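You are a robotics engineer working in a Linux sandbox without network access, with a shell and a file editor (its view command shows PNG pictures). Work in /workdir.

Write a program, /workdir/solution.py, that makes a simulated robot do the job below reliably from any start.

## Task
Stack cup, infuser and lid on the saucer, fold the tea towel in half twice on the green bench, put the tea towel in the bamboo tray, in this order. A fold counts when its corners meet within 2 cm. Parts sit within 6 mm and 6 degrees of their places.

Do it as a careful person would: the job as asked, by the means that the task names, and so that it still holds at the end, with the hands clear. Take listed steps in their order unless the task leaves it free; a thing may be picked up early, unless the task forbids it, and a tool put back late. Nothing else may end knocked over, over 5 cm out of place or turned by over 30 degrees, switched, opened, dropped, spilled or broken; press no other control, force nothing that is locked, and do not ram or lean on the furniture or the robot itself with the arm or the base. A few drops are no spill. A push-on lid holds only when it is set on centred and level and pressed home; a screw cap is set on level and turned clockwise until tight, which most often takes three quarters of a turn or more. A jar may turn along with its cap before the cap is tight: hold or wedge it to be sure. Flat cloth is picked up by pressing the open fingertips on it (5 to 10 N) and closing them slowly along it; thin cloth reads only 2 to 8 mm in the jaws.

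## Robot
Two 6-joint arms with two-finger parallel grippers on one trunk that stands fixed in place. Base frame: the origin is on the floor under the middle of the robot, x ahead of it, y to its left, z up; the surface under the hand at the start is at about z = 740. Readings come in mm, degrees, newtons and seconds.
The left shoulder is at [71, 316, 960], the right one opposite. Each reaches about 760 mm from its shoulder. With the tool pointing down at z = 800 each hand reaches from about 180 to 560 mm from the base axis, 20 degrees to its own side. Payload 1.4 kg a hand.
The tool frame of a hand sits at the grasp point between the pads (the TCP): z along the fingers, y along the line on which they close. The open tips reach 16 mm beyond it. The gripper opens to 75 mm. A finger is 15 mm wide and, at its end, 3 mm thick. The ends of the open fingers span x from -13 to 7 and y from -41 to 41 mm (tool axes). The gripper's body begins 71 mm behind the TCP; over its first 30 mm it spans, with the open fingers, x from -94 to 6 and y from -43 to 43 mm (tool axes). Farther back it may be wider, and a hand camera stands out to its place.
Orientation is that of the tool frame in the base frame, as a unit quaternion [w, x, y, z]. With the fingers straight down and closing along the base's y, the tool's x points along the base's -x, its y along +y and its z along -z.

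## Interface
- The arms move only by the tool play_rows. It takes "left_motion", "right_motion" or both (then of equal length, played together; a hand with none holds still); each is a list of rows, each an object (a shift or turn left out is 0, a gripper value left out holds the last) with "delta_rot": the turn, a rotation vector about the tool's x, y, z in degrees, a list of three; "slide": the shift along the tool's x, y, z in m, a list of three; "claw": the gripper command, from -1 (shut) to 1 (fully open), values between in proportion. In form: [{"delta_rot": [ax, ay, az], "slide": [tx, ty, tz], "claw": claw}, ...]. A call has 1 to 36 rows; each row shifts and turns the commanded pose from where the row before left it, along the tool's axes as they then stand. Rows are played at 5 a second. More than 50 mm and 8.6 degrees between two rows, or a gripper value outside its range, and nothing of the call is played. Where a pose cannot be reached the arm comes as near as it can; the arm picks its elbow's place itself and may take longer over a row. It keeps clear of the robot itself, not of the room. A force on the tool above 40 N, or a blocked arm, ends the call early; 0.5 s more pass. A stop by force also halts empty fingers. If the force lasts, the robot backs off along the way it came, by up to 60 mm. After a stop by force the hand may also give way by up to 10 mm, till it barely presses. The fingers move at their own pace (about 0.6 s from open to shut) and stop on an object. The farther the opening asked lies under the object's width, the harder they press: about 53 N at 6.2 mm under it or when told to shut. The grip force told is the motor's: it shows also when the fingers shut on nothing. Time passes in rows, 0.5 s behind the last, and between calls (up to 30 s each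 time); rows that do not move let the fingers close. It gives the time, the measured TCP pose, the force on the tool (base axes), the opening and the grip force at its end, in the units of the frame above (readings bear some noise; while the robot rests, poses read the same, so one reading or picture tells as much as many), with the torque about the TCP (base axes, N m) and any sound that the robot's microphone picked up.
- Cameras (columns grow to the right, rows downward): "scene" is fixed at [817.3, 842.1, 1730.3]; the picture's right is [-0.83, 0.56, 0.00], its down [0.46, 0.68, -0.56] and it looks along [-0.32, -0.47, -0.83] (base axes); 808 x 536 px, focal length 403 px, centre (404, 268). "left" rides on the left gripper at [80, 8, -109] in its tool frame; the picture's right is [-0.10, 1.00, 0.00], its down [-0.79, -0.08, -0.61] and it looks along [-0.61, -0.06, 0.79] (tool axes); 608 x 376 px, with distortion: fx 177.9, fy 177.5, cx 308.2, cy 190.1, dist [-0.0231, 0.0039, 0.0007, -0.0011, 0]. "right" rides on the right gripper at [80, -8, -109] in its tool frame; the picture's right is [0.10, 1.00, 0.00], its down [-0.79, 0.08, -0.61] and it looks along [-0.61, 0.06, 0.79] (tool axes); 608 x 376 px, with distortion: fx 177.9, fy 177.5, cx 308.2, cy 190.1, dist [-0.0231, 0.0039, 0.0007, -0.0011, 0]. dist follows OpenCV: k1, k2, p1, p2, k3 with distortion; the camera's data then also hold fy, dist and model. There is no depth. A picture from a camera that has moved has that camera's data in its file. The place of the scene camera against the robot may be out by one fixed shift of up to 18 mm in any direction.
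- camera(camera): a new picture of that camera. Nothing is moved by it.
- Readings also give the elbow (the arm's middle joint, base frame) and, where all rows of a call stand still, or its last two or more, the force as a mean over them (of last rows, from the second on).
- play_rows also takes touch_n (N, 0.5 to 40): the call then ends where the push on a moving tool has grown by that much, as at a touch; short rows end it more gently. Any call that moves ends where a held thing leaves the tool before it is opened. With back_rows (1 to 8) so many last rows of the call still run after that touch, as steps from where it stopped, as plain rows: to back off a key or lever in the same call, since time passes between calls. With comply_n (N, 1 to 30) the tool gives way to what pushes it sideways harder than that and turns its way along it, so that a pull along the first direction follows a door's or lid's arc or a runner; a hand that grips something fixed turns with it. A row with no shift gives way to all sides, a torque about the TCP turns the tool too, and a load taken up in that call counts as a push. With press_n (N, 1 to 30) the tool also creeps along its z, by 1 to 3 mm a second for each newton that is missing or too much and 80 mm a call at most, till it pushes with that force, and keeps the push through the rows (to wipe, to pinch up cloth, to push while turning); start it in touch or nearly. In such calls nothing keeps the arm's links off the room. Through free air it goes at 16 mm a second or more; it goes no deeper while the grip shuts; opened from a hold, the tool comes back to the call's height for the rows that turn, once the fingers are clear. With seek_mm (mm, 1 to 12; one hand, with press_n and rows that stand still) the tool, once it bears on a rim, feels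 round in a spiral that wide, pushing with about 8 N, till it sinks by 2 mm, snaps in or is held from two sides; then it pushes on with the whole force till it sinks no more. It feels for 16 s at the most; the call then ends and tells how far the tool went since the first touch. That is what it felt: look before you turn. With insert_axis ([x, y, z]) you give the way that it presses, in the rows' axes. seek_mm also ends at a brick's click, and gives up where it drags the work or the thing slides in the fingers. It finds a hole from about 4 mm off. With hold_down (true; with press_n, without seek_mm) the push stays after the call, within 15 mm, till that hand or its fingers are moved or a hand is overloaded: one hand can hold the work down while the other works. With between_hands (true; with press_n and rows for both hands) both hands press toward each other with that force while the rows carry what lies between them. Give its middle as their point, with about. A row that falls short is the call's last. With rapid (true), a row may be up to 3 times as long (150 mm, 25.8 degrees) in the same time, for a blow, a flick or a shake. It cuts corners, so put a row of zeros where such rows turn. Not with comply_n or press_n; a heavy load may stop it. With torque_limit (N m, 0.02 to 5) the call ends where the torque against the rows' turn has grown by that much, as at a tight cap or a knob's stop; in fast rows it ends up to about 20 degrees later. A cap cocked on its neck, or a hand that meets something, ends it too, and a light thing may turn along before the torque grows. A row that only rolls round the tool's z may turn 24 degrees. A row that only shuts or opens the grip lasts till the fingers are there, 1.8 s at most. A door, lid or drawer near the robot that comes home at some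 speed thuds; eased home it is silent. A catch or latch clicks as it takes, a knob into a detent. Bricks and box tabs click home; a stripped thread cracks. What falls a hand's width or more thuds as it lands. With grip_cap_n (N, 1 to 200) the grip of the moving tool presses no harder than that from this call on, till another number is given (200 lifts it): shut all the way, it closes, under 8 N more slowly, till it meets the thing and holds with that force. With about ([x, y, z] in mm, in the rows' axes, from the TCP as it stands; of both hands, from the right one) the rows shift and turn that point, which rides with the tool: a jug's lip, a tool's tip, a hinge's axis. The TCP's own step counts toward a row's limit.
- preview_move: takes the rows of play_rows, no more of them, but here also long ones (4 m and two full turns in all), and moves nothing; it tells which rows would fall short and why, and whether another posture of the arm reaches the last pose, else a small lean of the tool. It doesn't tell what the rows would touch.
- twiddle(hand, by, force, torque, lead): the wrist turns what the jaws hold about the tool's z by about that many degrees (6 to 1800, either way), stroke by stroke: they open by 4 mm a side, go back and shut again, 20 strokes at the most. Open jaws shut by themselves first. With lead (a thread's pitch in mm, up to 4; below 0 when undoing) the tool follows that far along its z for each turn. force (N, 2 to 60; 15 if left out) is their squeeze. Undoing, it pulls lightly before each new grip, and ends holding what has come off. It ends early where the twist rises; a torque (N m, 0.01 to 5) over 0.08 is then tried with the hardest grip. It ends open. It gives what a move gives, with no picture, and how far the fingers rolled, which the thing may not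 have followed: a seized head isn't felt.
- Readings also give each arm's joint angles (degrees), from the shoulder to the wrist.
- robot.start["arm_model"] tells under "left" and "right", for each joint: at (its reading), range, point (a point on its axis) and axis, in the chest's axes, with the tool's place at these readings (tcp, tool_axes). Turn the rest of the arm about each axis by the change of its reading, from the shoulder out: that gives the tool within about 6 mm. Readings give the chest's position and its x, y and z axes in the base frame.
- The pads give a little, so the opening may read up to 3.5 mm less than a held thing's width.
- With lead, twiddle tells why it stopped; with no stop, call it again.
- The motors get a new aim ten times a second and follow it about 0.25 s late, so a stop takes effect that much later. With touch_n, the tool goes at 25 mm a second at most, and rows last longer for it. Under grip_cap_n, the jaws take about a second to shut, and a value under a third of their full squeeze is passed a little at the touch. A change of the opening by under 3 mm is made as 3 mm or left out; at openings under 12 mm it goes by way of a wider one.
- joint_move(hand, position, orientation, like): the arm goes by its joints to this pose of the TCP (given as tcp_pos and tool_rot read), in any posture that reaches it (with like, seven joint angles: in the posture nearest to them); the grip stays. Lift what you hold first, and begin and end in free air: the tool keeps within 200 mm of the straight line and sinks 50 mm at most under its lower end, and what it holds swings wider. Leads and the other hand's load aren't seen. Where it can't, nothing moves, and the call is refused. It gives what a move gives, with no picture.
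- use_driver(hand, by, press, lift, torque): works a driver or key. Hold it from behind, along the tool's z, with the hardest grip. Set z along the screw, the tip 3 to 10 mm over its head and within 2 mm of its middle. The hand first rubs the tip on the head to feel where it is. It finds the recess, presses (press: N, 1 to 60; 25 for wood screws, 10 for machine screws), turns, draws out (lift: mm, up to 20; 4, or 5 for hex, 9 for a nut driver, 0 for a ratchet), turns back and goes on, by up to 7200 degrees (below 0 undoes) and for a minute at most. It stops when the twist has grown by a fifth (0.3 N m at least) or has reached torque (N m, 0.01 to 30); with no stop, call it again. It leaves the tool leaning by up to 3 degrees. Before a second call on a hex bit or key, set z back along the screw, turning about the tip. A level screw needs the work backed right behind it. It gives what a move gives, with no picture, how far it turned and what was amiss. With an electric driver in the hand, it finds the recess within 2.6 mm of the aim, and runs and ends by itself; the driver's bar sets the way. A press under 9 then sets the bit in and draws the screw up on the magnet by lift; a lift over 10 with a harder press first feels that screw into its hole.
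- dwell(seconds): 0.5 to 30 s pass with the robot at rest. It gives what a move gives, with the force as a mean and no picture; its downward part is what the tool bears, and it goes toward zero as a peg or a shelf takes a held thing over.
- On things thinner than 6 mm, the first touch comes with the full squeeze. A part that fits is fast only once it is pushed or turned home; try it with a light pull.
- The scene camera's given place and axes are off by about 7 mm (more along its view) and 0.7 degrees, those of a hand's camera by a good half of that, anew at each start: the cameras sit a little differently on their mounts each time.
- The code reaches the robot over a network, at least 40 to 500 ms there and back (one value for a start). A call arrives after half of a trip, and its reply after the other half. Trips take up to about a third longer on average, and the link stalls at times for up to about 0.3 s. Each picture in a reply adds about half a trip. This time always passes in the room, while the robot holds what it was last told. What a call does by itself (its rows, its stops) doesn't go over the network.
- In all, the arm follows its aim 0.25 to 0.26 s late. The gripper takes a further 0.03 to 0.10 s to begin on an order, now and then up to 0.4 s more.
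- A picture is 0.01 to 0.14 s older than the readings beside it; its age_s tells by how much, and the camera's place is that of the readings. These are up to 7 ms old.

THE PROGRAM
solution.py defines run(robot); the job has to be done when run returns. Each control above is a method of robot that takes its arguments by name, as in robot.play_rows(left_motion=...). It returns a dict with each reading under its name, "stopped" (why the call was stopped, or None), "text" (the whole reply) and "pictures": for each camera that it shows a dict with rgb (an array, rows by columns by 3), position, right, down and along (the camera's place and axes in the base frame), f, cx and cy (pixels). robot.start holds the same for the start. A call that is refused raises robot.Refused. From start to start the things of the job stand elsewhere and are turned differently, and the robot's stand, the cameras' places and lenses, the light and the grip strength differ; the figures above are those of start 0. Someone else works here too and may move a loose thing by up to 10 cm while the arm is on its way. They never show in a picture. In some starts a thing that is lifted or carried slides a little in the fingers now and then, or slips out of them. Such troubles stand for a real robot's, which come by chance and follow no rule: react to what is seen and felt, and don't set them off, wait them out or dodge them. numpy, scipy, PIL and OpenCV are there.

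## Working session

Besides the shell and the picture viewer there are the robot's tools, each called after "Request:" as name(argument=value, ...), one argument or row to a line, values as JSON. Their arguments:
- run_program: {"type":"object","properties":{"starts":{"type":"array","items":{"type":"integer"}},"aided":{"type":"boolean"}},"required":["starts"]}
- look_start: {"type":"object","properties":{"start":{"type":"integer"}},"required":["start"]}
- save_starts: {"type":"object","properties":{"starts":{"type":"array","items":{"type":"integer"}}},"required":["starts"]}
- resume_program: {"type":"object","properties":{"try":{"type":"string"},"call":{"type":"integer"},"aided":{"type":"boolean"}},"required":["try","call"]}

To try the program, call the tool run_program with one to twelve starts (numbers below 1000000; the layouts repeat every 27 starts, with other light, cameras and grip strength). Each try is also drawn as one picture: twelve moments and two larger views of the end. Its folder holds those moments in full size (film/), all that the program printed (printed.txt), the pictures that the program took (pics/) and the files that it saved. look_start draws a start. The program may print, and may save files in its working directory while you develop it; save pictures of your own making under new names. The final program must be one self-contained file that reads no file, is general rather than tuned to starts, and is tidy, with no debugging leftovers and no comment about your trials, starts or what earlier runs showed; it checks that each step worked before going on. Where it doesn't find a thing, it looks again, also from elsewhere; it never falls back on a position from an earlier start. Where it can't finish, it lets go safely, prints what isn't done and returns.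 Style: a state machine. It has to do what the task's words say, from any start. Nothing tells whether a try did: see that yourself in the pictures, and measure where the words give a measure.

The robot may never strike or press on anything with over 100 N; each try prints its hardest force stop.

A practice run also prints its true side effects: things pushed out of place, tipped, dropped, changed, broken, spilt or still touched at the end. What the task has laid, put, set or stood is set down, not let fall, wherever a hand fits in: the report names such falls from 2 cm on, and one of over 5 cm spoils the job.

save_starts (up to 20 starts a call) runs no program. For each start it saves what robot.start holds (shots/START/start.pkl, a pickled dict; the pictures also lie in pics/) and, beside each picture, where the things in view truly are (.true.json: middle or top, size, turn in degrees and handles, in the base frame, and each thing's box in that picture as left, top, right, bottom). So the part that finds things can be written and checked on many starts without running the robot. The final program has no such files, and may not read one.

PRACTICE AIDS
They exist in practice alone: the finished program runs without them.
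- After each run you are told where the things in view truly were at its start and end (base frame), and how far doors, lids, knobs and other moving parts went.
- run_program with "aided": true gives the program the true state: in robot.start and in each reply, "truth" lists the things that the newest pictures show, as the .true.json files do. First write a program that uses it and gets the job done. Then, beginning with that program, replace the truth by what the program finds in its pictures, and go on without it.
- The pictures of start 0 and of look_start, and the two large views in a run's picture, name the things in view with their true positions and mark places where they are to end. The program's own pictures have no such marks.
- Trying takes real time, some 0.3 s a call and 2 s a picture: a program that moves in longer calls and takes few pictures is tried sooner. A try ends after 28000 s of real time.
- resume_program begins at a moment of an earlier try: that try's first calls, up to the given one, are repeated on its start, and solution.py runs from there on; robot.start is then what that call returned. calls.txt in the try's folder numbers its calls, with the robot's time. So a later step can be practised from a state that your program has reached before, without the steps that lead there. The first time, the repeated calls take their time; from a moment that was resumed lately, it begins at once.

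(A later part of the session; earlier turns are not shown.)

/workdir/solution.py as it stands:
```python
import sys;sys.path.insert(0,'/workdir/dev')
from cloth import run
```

View /tmp/a.png

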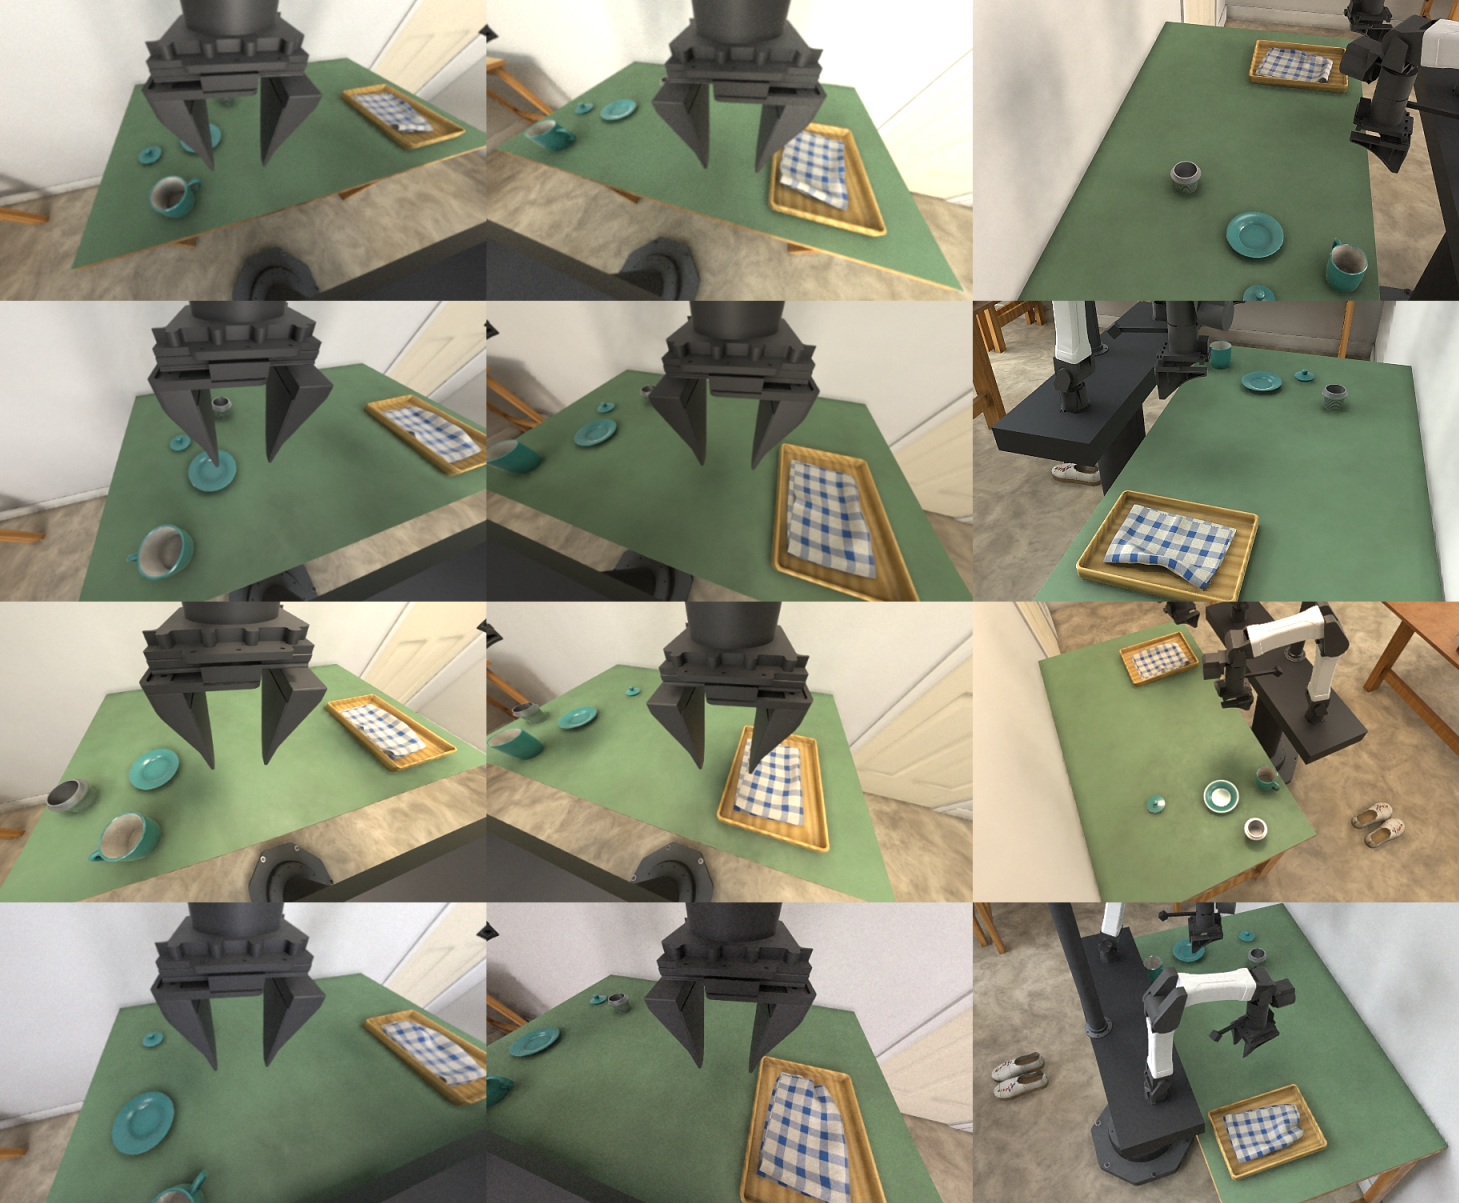

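```bash
cd /workdir; wc -l src/*.py; cat dev/variants.txt; cat dev/cloth.py; cat dev/full.py; cat dev/build.py
```

```text
  208 src/a_geometry.py
  399 src/b_pictures.py
  170 src/c_parts.py
  128 src/d_outlines.py
  221 src/e_body.py
  273 src/f_stack.py
  488 src/g_towel.py
  133 src/h_job.py
 2020 total
{175: {'name': 'A', 'FIRST_ARC': ((235, 258, 0), (205, 228, 0), (187, 218, 0), (218, 213, 0), (201, 189, 0), (140, 150, 0), (75, 95, 0), (42, 50, 0), (30, 24, 0)), 'STOP': 1}, 180: {'name': 'A', 'FIRST_ARC': ((235, 258, 0), (205, 228, 0), (187, 218, 0), (218, 213, 0), (201, 189, 0), (140, 150, 0), (75, 95, 0), (42, 50, 0), (30, 24, 0)), 'STOP': 1}, 158: {'name': 'A', 'FIRST_ARC': ((235, 258, 0), (205, 228, 0), (187, 218, 0), (218, 213, 0), (201, 189, 0), (140, 150, 0), (75, 95, 0), (42, 50, 0), (30, 24, 0)), 'STOP': 1}, 172: {'name': 'A', 'FIRST_ARC': ((235, 258, 0), (205, 228, 0), (187, 218, 0), (218, 213, 0), (201, 189, 0), (140, 150, 0), (75, 95, 0), (42, 50, 0), (30, 24, 0)), 'STOP': 1}, 188: {'name': 'B', 'FIRST_ARC': ((235, 258, 0), (205, 232, 0), (187, 222, 0), (222, 220, 0), (203, 194, 0), (140, 150, 0), (75, 95, 0), (42, 50, 0), (30, 24, 0)), 'STOP': 1}, 181: {'name': 'B', 'FIRST_ARC': ((235, 258, 0), (205, 232, 0), (187, 222, 0), (222, 220, 0), (203, 194, 0), (140, 150, 0), (75, 95, 0), (42, 50, 0), (30, 24, 0)), 'STOP': 1}, 140: {'name': 'B', 'FIRST_ARC': ((235, 258, 0), (205, 232, 0), (187, 222, 0), (222, 220, 0), (203, 194, 0), (140, 150, 0), (75, 95, 0), (42, 50, 0), (30, 24, 0)), 'STOP': 1}, 152: {'name': 'B', 'FIRST_ARC': ((235, 258, 0), (205, 232, 0), (187, 222, 0), (222, 220, 0), (203, 194, 0), (140, 150, 0), (75, 95, 0), (42, 50, 0), (30, 24, 0)), 'STOP': 1}, 145: {'name': 'C', 'FIRST_ARC': ((235, 258, 0), (200, 228, 0), (183, 217, 0), (220, 225, 0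), (200, 196, 0), (140, 150, 0), (75, 95, 0), (42, 50, 0), (30, 24, 0)), 'STOP': 1}, 163: {'name': 'C', 'FIRST_ARC': ((235, 258, 0), (200, 228, 0), (183, 217, 0), (220, 225, 0), (200, 196, 0), (140, 150, 0), (75, 95, 0), (42, 50, 0), (30, 24, 0)), 'STOP': 1}, 136: {'name': 'C', 'FIRST_ARC': ((235, 258, 0), (200, 228, 0), (183, 217, 0), (220, 225, 0), (200, 196, 0), (140, 150, 0), (75, 95, 0), (42, 50, 0), (30, 24, 0)), 'STOP': 1}, 143: {'name': 'C', 'FIRST_ARC': ((235, 258, 0), (200, 228, 0), (183, 217, 0), (220, 225, 0), (200, 196, 0), (140, 150, 0), (75, 95, 0), (42, 50, 0), (30, 24, 0)), 'STOP': 1}}import sys;sys.path.insert(0,'/workdir/dev')
from core import *
import core,hooks,traceback
from rec import Rec
def run(robot):
    r=Rec(robot);hooks.CTX.update(rec=r,peek=['scene'],mute=True);job=Job(r);b=r.body=job.body;s=job.stacker;r.cap=235
    hooks.CTX['objects']=[job.body,job.stacker,job.folder]
    try:
        from tutil import shot,true_foot,NAMES
        import os;T=shot(int(os.getcwd().split('start')[-1])%27)[1]
        V=eval(open('/workdir/dev/variants.txt').read()).get(int(os.getcwd().split('start')[-1]),{});print('VARIANT',V.pop('name',''));hooks.CTX['stop']=V.pop('STOP',None)
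        for k,v in V.items(): assert hasattr(core,k),k;setattr(core,k,v)
        hooks.CTX['also']={k:['right'] for k in ('BITTEN','over','laid','END')}
        for n,k in NAMES.items(): s.where[getattr(core,k)]=upright(b.calibration.bench.apply(true_foot(T,n)-T['green bench']['top']))
        s.handle=T['infuser cup']['yaw'];s.stacked=4;job.undone.pop(0)
        job.look_out(*LOOKOUTS[1]);job.run(job.find_towel)
    except TimeoutError: print('CAP')
    except Exception: traceback.print_exc(file=sys.stdout)
    r.save()
import sys;sys.path.insert(0,'/workdir/dev')
from core import *
import core,hooks,traceback
from rec import Rec
def run(robot):
    r=Rec(robot);hooks.CTX.update(rec=r,peek=['scene'] if robot.start.get('truth') else None);job=Job(r);r.body=job.body
    hooks.CTX['objects']=[job.body,job.stacker,job.folder]
    try: job.run(job.find_parts)
    except Exception: traceback.print_exc(file=sys.stdout)
    r.save()
import glob,sys,re
src=''.join(open(f).read() for f in sorted(glob.glob('/workdir/src/[a-z]_*.py')))
open('/workdir/dev/core.py','w').write(src+'\nfrom hooks import note\n')
if len(sys.argv)>1:
    import ast
    lines=src.split('\n');drop=set()
    for n in ast.walk(ast.parse(src)):
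        if isinstance(n,ast.Expr) and isinstance(n.value,ast.Call) and getattr(n.value.func,'id','')=='note': drop|=set(range(n.lineno-1,n.end_lineno))
    open('/workdir/solution.py','w').write('\n'.join(l for i,l in enumerate(lines) if i not in drop))
```

```bash
cd /workdir; cat src/g_towel.py
```

```text
# ---------------------------------------------------------------------------- folding

PINCH_OPENING, PINCH_PRESS = 48.0, 7.5
NEAREST_HEM, SPINE_Y = 294.0, 40.0
PINCH_INSET = 35.0
SLACK = 35.0
LEDGE = 3.9
THINNEST = 0.8
SWING_TIME = 2.5
OVERRUN = 2.6
# How the first fold may be laid, the best first: turned, with a lean, farther out, farther right.
FIRST_WAYS = sorted(product(range(-15, -46, -6), (0, 12, 24), (0, 25, 50, 75), (0, 25, 50)),
                    key=lambda way: np.dot(way, (-1, 1.5, 0.3, 0.3)))
SPINE_TILT, SPINE_INSET = 22, 1.5
LEDGE_TILT, LEDGE_INSET, LEDGE_PRESS = 28, 2.6, 11.0
BITE, BITE_HEIGHT, BITE_PRESS = 50.0, 4.0, 12.0
RUN_UP, TURN_SPAN, TURN_OPENING, TURN_PRESS = 80.0, 83.0, 12.0, 4.0
# How the folded towel may be turned, the best first: off the tray's middle, farther back from the
# tray, and with the left hand's yaw and tilt.
TURN_WAYS = sorted(product((0, 20, 40, 60), range(0, 241, 40), (50, 70, 90), (20, 5)),
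                   key=lambda way: 3 * way[0] + 0.5 * way[1] + way[2] - way[3])
TOW_HEIGHT, TOW_LEAN, TOW_END, TOW_SPEED = 60.0, 0.0, 12.0, 80.0
# Stations of a crease on its way down: how far before its end, how high, and the hands' lean.
FIRST_ARC = ((235, 258, 0), (205, 228, 0), (187, 218, 0), (218, 213, 0), (201, 189, 0),
             (140, 150, 0), (75, 95, 0), (42, 50, 0), (30, 24, 0))
SECOND_ARC = ((209, 167, 0), (185, 135, 4), (120, 99, 16), (75, 52, 32), (50, 26, 40),
              (20, 22, 40), (0, 6, 40))
LEANS = sorted((0.4 * abs(about) + abs(across) + 1e-3 * (about ** 2 + across ** 2), about, across)
               for about in range(-60, 61, 4) for across in range(-32, 33, 4))
SKEWS = sorted((0.5 * abs(tilt) + abs(yaw), tilt, yaw) for tilt in range(0, 21, 2)
               for yaw in range(-18, 19, 3))


def on_tips(point, height, R):
    """The tool's pose with its fingertips so high over a place."""
    return Pose(at(point, height) - TIP * R[:, 2], R)


def tips(pose):
    return pose.apply([0, 0, TIP])


def raised(poses, height):
    return {hand: pose.shifted(height * UP) for hand, pose in poses.items()}


def direct(poses):
    return {hand: [pose] for hand, pose in poses.items()}


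class Folder:
    """Folds the towel: both hands lift each fold by the ends of its crease and lay it down.

    The first fold leaves a narrow ledge of the lower layer uncovered, so that the second pinch
    gets hold of that layer too."""

    def __init__(self, body, stacker):
        self.body, self.stacker = body, stacker
        self.towel = self.tray = self.size = self.grasps = self.crease = None
        self.folds = 0

    @property
    def bench_edge(self):
        return self.body.calibration.bench.p[0] - BENCH_HALF[0]

    @property
    def near_hem(self):
        """How near the towel may lie: on the bench, and with room for a hand beside the trunk."""
        return max(self.bench_edge + 15, NEAREST_HEM)

    @property
    def lane(self):
        """From where to where the bench is free between the tray and the saucer."""
        return self.tray.corners[:, 1].max(), self.stacker.where[SAUCER].p[1] - SAUCER.radius

    def blocks(self):
        if self.tray is None:
            return self.stacker.blocks()
        half = np.ptp(self.tray.corners, axis=0)[:2] / 2
        return self.stacker.blocks() + [Block(self.tray.middle, half, 0.0, BENCH_Z + TRAY_HEIGHT)]

    def look(self, *names):
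        pictures = [self.body.look(name) for name in names or (*HANDS, "scene")]
        for part, pose in self.stacker.where.items():
            part.hide(pictures, pose)
        return pictures

    def find_towel(self, pictures):
        towel = Outline.find(pictures, self.body.calibration.bench, "cloth", 1.0, "blue")
        if towel is None:
            raise Trouble("the towel is not to be seen")
        self.towel = towel
        note("towel", towel)

    def find_tray(self, pictures):
        tray = Outline.find(pictures, self.body.calibration.bench, "wood", TRAY_HEIGHT)
        if tray is None:
            raise Trouble("the tray is not to be seen")
        self.tray = tray
        note("tray", tray)

    def survey(self, ahead=0.0):
        """Find the towel and the tray from above."""
        middle = 0.5 * self.body.calibration.bench.p[1] - 30
        self.body.travel({hand: self.reaching(hand, [310 + ahead, middle + 220 * SIDE[hand]], 220,
                                              pointing_down(-10 * SIDE[hand]), towards(0))
                          for hand in HANDS}, self.blocks(), PINCH_OPENING)
        pictures = self.look()
        self.find_tray(pictures)
        self.find_towel(pictures)
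        if not self.folds:
            self.size = self.towel.size

    def look_again(self):
        """Take new pictures, and make sure that the towel has stayed where it was."""
        pictures = self.look()
        if not self.towel.stays(pictures, 2.0):
            raise Trouble("the towel is not where it was")
        if not self.tray.stays(pictures, TRAY_HEIGHT):
            raise Trouble("the tray is not where it was")
        self.towel = self.towel.fit(pictures, "cloth", 1.0, 5.0)
        note("towel", self.towel)
        return dict(zip(HANDS, pictures))

    def reaching(self, hand, point, height, R, axis):
        """The pose in reach that is nearest to the one wished.

        It leans about the given axis rather than across it."""
        for _, about, across in LEANS:
            pose = on_tips(point, height, turn(about * axis) @ turn(across * np.cross(axis, UP)) @ R)
            if self.body.reaches(hand, pose, 24.0 if height < 30 else 12.0):
                return pose
        raise Trouble(f"a place is out of the {hand} hand's reach")

    def touches(self, hand, point, yaw, tilt, room=-3.0):
        """The poses in reach with both fingertips on a point; the nearest to the wish first."""
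        for _, more, skew in SKEWS:
            pose = on_tips(point, 0, pointing_down(yaw + skew, tilt + more))
            if (self.body.reaches(hand, pose)
                    and room_for(hand, pose, PINCH_OPENING, self.stacker.blocks()) > room):
                yield pose

    def touching(self, hand, point, yaw, tilt):
        for pose in self.touches(hand, point, yaw, tilt):
            return pose
        raise Trouble(f"the towel is out of the {hand} hand's reach")

    def press(self, poses, force=PINCH_PRESS):
        """Set the open fingertips on the cloth. Returns the options that keep them pressed."""
        body = self.body
        body.lead(direct(raised(poses, 16)))
        body.settle(raised(poses, 14))
        body.move(direct(raised(poses, 5)), speed=40)
        down = unit(sum(-UP @ pose.R for pose in poses.values()))
        pressing = {"press_n": force, "insert_axis": down.tolist()}
        body.play({hand: [{}] * 6 for hand in poses}, **pressing)
        note("pressed", *(body.pose(hand).p - pose.p for hand, pose in poses.items()))
        return pressing

    def shift_needed(self):
        """How the spread towel has to move for both hands to get at its middle line."""
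        towel, (right, left) = self.towel, self.lane
        shift = self.near_hem - towel.point(-1, 0)[0]
        half = np.ptp(towel.corners[:, 1]) / 2 + 12
        goal = min(max(np.clip(towel.middle[1], -90, 50), right + half), left - half)
        aside = goal - towel.middle[1]
        needed = not -35 < shift < 7 or towel.middle[1] < -130 and aside > 20
        return needed * np.array([shift + 8 * np.sign(shift), aside, 0.0])

    def slide(self, shift):
        """Draw the towel over the bench, with the fingertips pressed on its leading side."""
        body, ahead = self.body, 0.8 * np.sign(shift[0])
        for tilt in range(0, 46, 3):
            poses = {}
            for hand in HANDS:
                point = self.towel.point(ahead, 0.6 * SIDE[hand])
                poses[hand] = on_tips(point, 0, pointing_down(bearing(hand, point), tilt))
            if all(body.reaches(hand, pose.shifted(way), 20) for hand, pose in poses.items()
                   for way in (0 * UP, 50 * UP, shift, shift + 50 * UP)):
                break
        note("slide", shift, tilt)
        body.travel(raised(poses, 50), self.blocks(), PINCH_OPENING)
        self.look_again()
        pressing = self.press(poses)
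        apart = {hand: [0, 7 * SIDE[hand], 0] for hand in HANDS}
        body.move({hand: [body.pose(hand).shifted(share * (shift + apart[hand])) for share in (0.5, 1)]
                   for hand in HANDS}, speed=50, **pressing)
        body.step({hand: 50 * UP for hand in HANDS})

    def laying(self, way, end, arc, leans):
        """The hands' ways from their pinch: up till the towel hangs free, and down along an arc.

        None if they are out of reach, or too near to something."""
        middle, axis = sum(map(tips, self.grasps.values())) / 2, np.cross(UP, way)
        stations = [(middle, 60, 0, 0.2), (middle, arc[0][1] - 50, 0, 1)]
        stations += [(end - before * way, height, lean, 1) for before, height, lean in arc]
        paths, blocks = {hand: [] for hand in HANDS}, self.blocks()
        for (place, height, lean, squared), (hand, grasp) in product(stations, self.grasps.items()):
            spin = rot_z(squared * wrap(heading(way) - 90 * (1 + self.folds) - self.towel.yaw))
            offset = spin @ (tips(grasp) - middle)
            R = turn((lean + leans[hand] * (height > 60)) * axis) @ spin @ grasp.R
            try:
                pose = self.reaching(hand, place + offset + unit(offset), height, R, axis)
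            except Trouble:
                return None
            if min(block.gaps(balls(hand, pose, 0.0)).min() for block in blocks) < 3:
                return None
            paths[hand].append(pose)
        return paths

    def first_ways(self):
        """Ways to lay the first fold so that its spine comes to lie within the left hand's reach."""
        right, left = self.lane
        for yaw, lean, out, aside in FIRST_WAYS:
            way, (x, y, _) = towards(90 + yaw), (rectangle(self.size / 2) @ rot_z(yaw).T).max(0)
            end = np.array([max(NEAREST_HEM + self.size[0] / 2 + out, self.bench_edge + 10 + x),
                            min(max(SPINE_Y, right + 25 + y), left - 135) - aside, 0])
            if (end[1] - y > right
                    and any(self.touches("left", end + 15 * way, yaw - 90, SPINE_TILT, 10.0))):
                note("way", yaw, lean, out, aside)
                yield way, end, FIRST_ARC, {"left": lean, "right": 0}

    def second_ways(self):
        """Ways to lay the second fold toward the robot."""
        y = max(sum(map(tips, self.grasps.values()))[1] / 2, self.lane[0] + 160)
        for aside, out in product((0, -40, 40), (45, 65, 25, 85, 105)):
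            yield towards(180), [self.near_hem + out, y + aside, 0], SECOND_ARC, {"left": 0, "right": 0}

    def plan_laying(self, ways):
        """The first of these ways of laying down that the arms get through, and the hands' paths."""
        for way, *how in ways:
            paths = self.laying(way, *how)
            if paths and self.body.can(paths):
                note("easing", heading(way), how[0], how[2], *([np.degrees(np.arcsin(-p.R[:, 2] @ way)) for p in paths[h]] for h in HANDS))
                return way, paths
        raise Trouble("the arms would be in each other's way")

    def check_pinch(self, poses, pressing, way, surplus):
        """Make sure that the shut fingers have drawn in both sides of every layer, and that the
        side toward way is longer by the surplus."""
        body, towel = self.body, self.towel
        sides = np.sign((towel.corners - towel.middle) @ way)
        seen = Outline(towel.corners - 17 * sides[:, None] * way).fit(self.look(), "cloth", 1.0, 12.0)
        drawn = sides @ (towel.corners - seen.corners) @ way / 2
        off = [2 * (seen.middle - tips(body.pose(hand))) @ way - surplus for hand in HANDS]
        note("PINCHED", [body.opening(hand) for hand in HANDS], off, drawn, seen)
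        if min(map(body.opening, HANDS)) < THINNEST or drawn < 16 or max(map(abs, off)) > 40:
            body.grip(HANDS, PINCH_OPENING, 10.0, **pressing)
            raise Trouble("the pinch did not take the towel well")
        self.grasps = {hand: on_tips(tips(body.pose(hand)), 0, poses[hand].R) for hand in HANDS}

    def pinch_first(self):
        """Pinch up a crease a little to the right of the middle, with one hand behind the other."""
        body, share = self.body, 1 - 2 * PINCH_INSET / self.size[0]
        places = {"left": (-share, -SLACK / self.size[1]), "right": (share, -SLACK / self.size[1])}
        poses = {hand: self.touching(hand, self.towel.point(*places[hand]), self.towel.yaw, tilt)
                 for hand, tilt in zip(HANDS, (25, 32))}
        body.travel({hand: self.reaching(hand, tips(pose) + [0, 45 * SIDE[hand], 0], 85, pose.R, towards(0))
                     for hand, pose in poses.items()}, self.blocks(), PINCH_OPENING)
        for hand, picture in self.look_again().items():
            seen = self.towel.fit([picture], "cloth", 1.0, 4.0)
            poses[hand] = on_tips(seen.point(*places[hand]), 0, poses[hand].R)
        pressing = self.press(poses)
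        body.grip(HANDS, 0, 10.0, **pressing)
        self.check_pinch(poses, pressing, self.towel.side(0, -1)[1], SLACK)

    def ledge(self, picture, origin, inward):
        """How far the lower layer stands out from under the top one; None if that can't be seen."""
        self.tray.hide(picture, TRAY_HEIGHT)
        edge = cross_section(picture, origin, inward)[0]
        check = None if edge is None else cross_section(picture, origin + edge * inward, inward)[1]
        return None if check is None else (check - FIRST_CHECK + 10) % CHECK_PERIOD - 10

    def side_seen(self, picture, origin, inward):
        """How far inward of a point near it the towel's side lies."""
        self.tray.hide(picture, TRAY_HEIGHT)
        edge = cross_section(picture, origin, inward)[0]
        if edge is None:
            raise Trouble("the towel's side is not in view")
        return edge

    def lift(self, paths):
        """Lift the pinched towel, and make sure that both hands still hold it."""
        self.body.lead({hand: path[:3] for hand, path in paths.items()}, speed=120)
        note("hang", [self.body.opening(hand) for hand in HANDS])
        if min(map(self.body.opening, HANDS)) < 0.5:
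            raise Trouble("the towel has slipped from a hand")

    def release(self, way):
        body = self.body
        body.grip(HANDS, 26)
        body.step({hand: 6 * way + 25 * UP for hand in HANDS})
        self.grasps, self.crease = None, way
        self.folds += 1
        body.withdraw()

    def put_down(self):
        """Lower the hands that hold the towel, and let go of it."""
        body, hands, self.grasps = self.body, list(self.grasps), None
        body.move({hand: [on_tips(tips(body.pose(hand)), TRAY_HEIGHT + 5, body.pose(hand).R)]
                   for hand in hands}, speed=80)
        body.grip(hands, PINCH_OPENING)

    def lay_first(self):
        """Lay the towel down folded, and draw its top layer on until the ledge shows under it."""
        body = self.body
        way, paths = self.plan_laying(self.first_ways())
        self.lift(paths)
        body.rest(SWING_TIME)
        note("!station", *(tips(body.pose(hand)) for hand in HANDS))
        for station in zip(*(path[3:] for path in paths.values())):
            goals = dict(zip(paths, station))
            body.lead(direct(goals), speed=100)
            note("!station", *(tips(body.pose(hand)) for hand in HANDS))
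        for _ in range(12):
            ledges = {}
            for hand, picture in zip(HANDS, self.look(*HANDS)):
                origin = at(tips(body.pose(hand)), 0) - (self.size[1] - SLACK - 30) / 2 * way
                ledges[hand] = self.ledge(picture, origin + 8 * SIDE[hand] * np.cross(way, UP), way)
            note("ledge", *ledges.values(), *(tips(body.pose(hand)) for hand in HANDS))
            known = [ledge for ledge in ledges.values() if ledge is not None]
            if not known or np.mean(known) > LEDGE:
                break
            for hand, ledge in ledges.items():
                if ledge is None or ledge < LEDGE:
                    goals[hand] = goals[hand].shifted(3 * way)
            body.settle(goals, 0.7, 2)
        self.release(way)

    def pinch_second(self):
        """Pinch up the middle of the half towel: on its spine, and on the ledge of its open side."""
        body, towel = self.body, self.towel
        poses = {"left": self.touching("left", towel.point(0, 1), towel.yaw - 90, SPINE_TILT),
                 "right": self.touching("right", towel.point(0, -1), towel.yaw + 90, LEDGE_TILT)}
        body.travel(raised(poses, 50), self.blocks(), PINCH_OPENING)
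        insets = {"left": SPINE_INSET, "right": LEDGE_INSET - OVERRUN}
        for hand, picture in self.look_again().items():
            origin, inward = self.towel.fit([picture], "cloth", 1.0, 4.0).side(0, SIDE[hand])
            edge = self.side_seen(picture, origin, inward)
            note("side", hand, edge, origin)
            R = poses[hand].R
            poses[hand] = Pose(origin + (edge + insets[hand]) * inward - R @ FINGERTIP[0], R)
        pressing = self.press_ledge(poses, inward, LEDGE_INSET)
        body.grip(HANDS, 0, 10.0, **pressing)
        for deeper in (1.0, 2.0):
            if body.opening("right") < 2.0:
                note("!EMPTY", body.opening("left"))
                body.step({"right": 14 * UP})
                body.grip(["right"], PINCH_OPENING, 24.0)
                again = self.press_ledge({"right": poses["right"]}, inward, LEDGE_INSET + deeper)
                body.grip(["right"], 0, 10.0, **again)
        self.check_pinch(poses, pressing, -self.towel.ahead, 0.0)

    def press_ledge(self, poses, inward, inset):
        """Press the hands on the towel, with the lowest corners of the right one's fingertips so
        far inward of its side. Returns the options that keep them pressed."""
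        body = self.body
        for tolerance in np.linspace(0.8, 1.4, 7):
            pressing = self.press(poses, LEDGE_PRESS)
            picture, corner = self.look("right")[0], body.pose("right").apply(FINGERTIP[0])
            picture.pose = picture.pose.shifted((BENCH_Z + 1 - corner[2]) * UP)
            off = self.side_seen(picture, at(corner, 0), inward) + inset
            note("corner", off, corner, *(np.array(body.state[h + "_moment"]) @ inward for h in HANDS), *(body.state[h + "_wrist_force"][2] for h in HANDS))
            if abs(off) < tolerance:
                break
            poses["right"] = poses["right"].shifted(0.8 * off * inward)
        return pressing

    def lay_second(self):
        """Lay the half towel down folded, and draw its layers taut."""
        way, paths = self.plan_laying(self.second_ways())
        self.lift(paths)
        self.body.lead({hand: path[3:-2] for hand, path in paths.items()}, speed=100)
        self.body.lead({hand: path[-2:] for hand, path in paths.items()}, speed=70)
        self.release(way)

    def lies_folded(self):
        """Whether the towel has the size that its folds should give it, within two centimetres."""
        size = self.size / [max(1, self.folds), 2]
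        if self.folds == 2 and self.towel.size[0] > self.towel.size[1]:
            size = size[::-1]
        return max(abs(np.r_[self.towel.depths - size[0], self.towel.widths - size[1]])) < 20

    def bite_pose(self, inner, out, R, opening):
        """The tool's pose with one fingertip on top of the towel and the other beside it."""
        lean = turn(min(20, heading([opening + 3, BITE_HEIGHT])) * np.cross(UP, out))
        return on_tips(inner, BITE_HEIGHT, lean @ R).shifted(opening / 2 * lean @ out)

    def turning(self, goal, about, yaw, tilt):
        """The fingertips' ways as they turn the folded towel and bring its middle to a goal.

        None if they are out of reach, or too near to something."""
        start, out = self.towel.middle, heading(self.towel.facing(self.crease)[1])
        paths = {hand: [] for hand in HANDS}
        for share, hand in product(np.linspace(0, 1, 9), HANDS):
            facing = out + share * about
            point = start + share * (goal - start) + (TURN_SPAN + 2 * share) * towards(facing - 90 * SIDE[hand])
            R = pointing_down(facing + yaw, tilt) if hand == "left" else pointing_down(facing + 180)
            try:
                pose = self.reaching(hand, point, BITE_HEIGHT, R, towards(bearing(hand, point) + 90))
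            except Trouble:
                return None
            if pose.R[2, 2] > -0.87 or room_for(hand, pose, TURN_OPENING, self.stacker.blocks()) < 10:
                return None
            paths[hand].append(pose)
        return paths

    def plan_turning(self):
        """The first way of turning the crease toward the tray that the arms get through."""
        wall, inward = self.tray.side(0, 1)
        about = wrap(heading(inward) - heading(self.towel.facing(self.crease)[1]))
        nearer = np.sign((self.towel.middle - wall) @ self.tray.ahead) * self.tray.ahead
        for off, back, yaw, tilt in TURN_WAYS:
            goal = wall - (self.size[0] / 4 + RUN_UP + back) * inward + off * nearer
            paths = self.turning(goal, about, yaw, tilt)
            if paths and self.body.can({hand: [path[0].shifted(50 * UP)] + path for hand, path in paths.items()}):
                note("turn", about, off, back, yaw, tilt, goal)
                return paths
        raise Trouble("the towel can't be turned where it lies")

    def line_up(self):
        """Turn the folded towel under the fingertips of both hands, until its crease faces the tray."""
        body, paths = self.body, self.plan_turning()
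        starts = {hand: path[0] for hand, path in paths.items()}
        body.travel(raised(starts, 50), self.blocks(), TURN_OPENING)
        self.look_again()
        pressing = self.press(starts, TURN_PRESS)
        self.crease = unit(self.crease + self.tray.side(0, 1)[1])
        body.move({hand: [pose.shifted((body.pose(hand).p - path[0].p) * UP) for pose in path[1:]]
                   for hand, path in paths.items()}, speed=50, spin=25, **pressing)
        body.withdraw()

    def lined_up(self):
        """Whether the towel's crease lies before the tray's side."""
        (wall, inward), (edge, out) = self.tray.side(0, 1), self.towel.facing(self.crease)
        note("lined", (wall - edge) @ inward, (wall - edge) @ self.tray.ahead, heading(out))
        return abs(wrap(heading(out) - heading(inward))) < 25 and (wall - edge) @ inward > 25

    def bite(self):
        """Take the middle of the crease, where all layers are wrapped in one.

        One fingertip pins the layers, and the other sweeps the crease up against it."""
        body, hand = self.body, "right"
        edge, out = self.towel.facing(self.crease)
        inner, R = edge - BITE * out, self.touching(hand, edge, heading(out) + 90, 0).R
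        body.travel({hand: self.bite_pose(inner, out, R, BITE + 16).shifted(70 * UP)},
                    self.blocks(), BITE + 16)
        inner = self.towel.fit([self.look_again()[hand]], "cloth", 5.0, 4.0).facing(out)[0] - BITE * out
        note("bite at", inner, out)
        start = self.bite_pose(inner, out, R, BITE + 16).shifted(2 * UP)
        pressing = self.press({hand: start}, BITE_PRESS)
        for _ in range(5):
            widths = np.linspace(body.opening(hand), 0, 1 + max(2, int(body.opening(hand) / 4)))
            poses = [self.bite_pose(inner, out, R, max(width, 6)) for width in widths]
            if not body.play({hand: list(map(row, poses, poses[1:], widths[1:])) + [{}] * 2}, **pressing):
                break
        note("!BITTEN", body.opening(hand))
        if body.opening(hand) < 1.5:
            body.grip([hand], BITE, 10.0)
            raise Trouble("the fingers did not take the towel's crease")
        self.grasps, self.crease = {hand: on_tips(inner, 0, R)}, out

    def put_in_tray(self):
        """Draw the towel by its crease over the tray's side, and lay it down within."""
        body, hand = self.body, "right"
        start, (wall, way) = tips(self.grasps[hand]), self.tray.side(0, 1)
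        R = rot_z(heading(way) - heading(self.crease)) @ self.grasps[hand].R
        end, axis = self.tray.middle + (self.size[0] / 4 + 14 - BITE) * way, np.cross(UP, way)
        stations = [(start + 4 * way, 16, 0), (wall - 70 * way, 0.75 * TOW_HEIGHT, 1), (wall - 20 * way, TOW_HEIGHT, 1),
                    (wall + 30 * way, TOW_HEIGHT, 1), (wall + 80 * way, (TOW_HEIGHT + 40) / 2, 1), (end - 25 * way, 32, 1), (end, TOW_END, 1)]
        path = [self.reaching(hand, point, height, turn(share * TOW_LEAN * axis) @ R, axis)
                for point, height, share in stations]
        body.lead({hand: path[:3]}, speed=TOW_SPEED)
        note("!over", body.opening(hand))
        body.lead({hand: path[3:]}, speed=TOW_SPEED)
        note("!laid", body.opening(hand))
        body.grip([hand], 36, 12.0)
        self.grasps = None
        body.step({hand: -50 * body.pose(hand).R[:, 2]}, 120)
        body.step({hand: 70 * UP})
        note("!END")

    def lies_in_tray(self):
        """Whether the towel's outline lies within the tray's."""
        local = (self.towel.corners - self.tray.middle) @ rot_z(self.tray.yaw)
        return (abs(local[:, :2]) < self.tray.size / 2).all()
```

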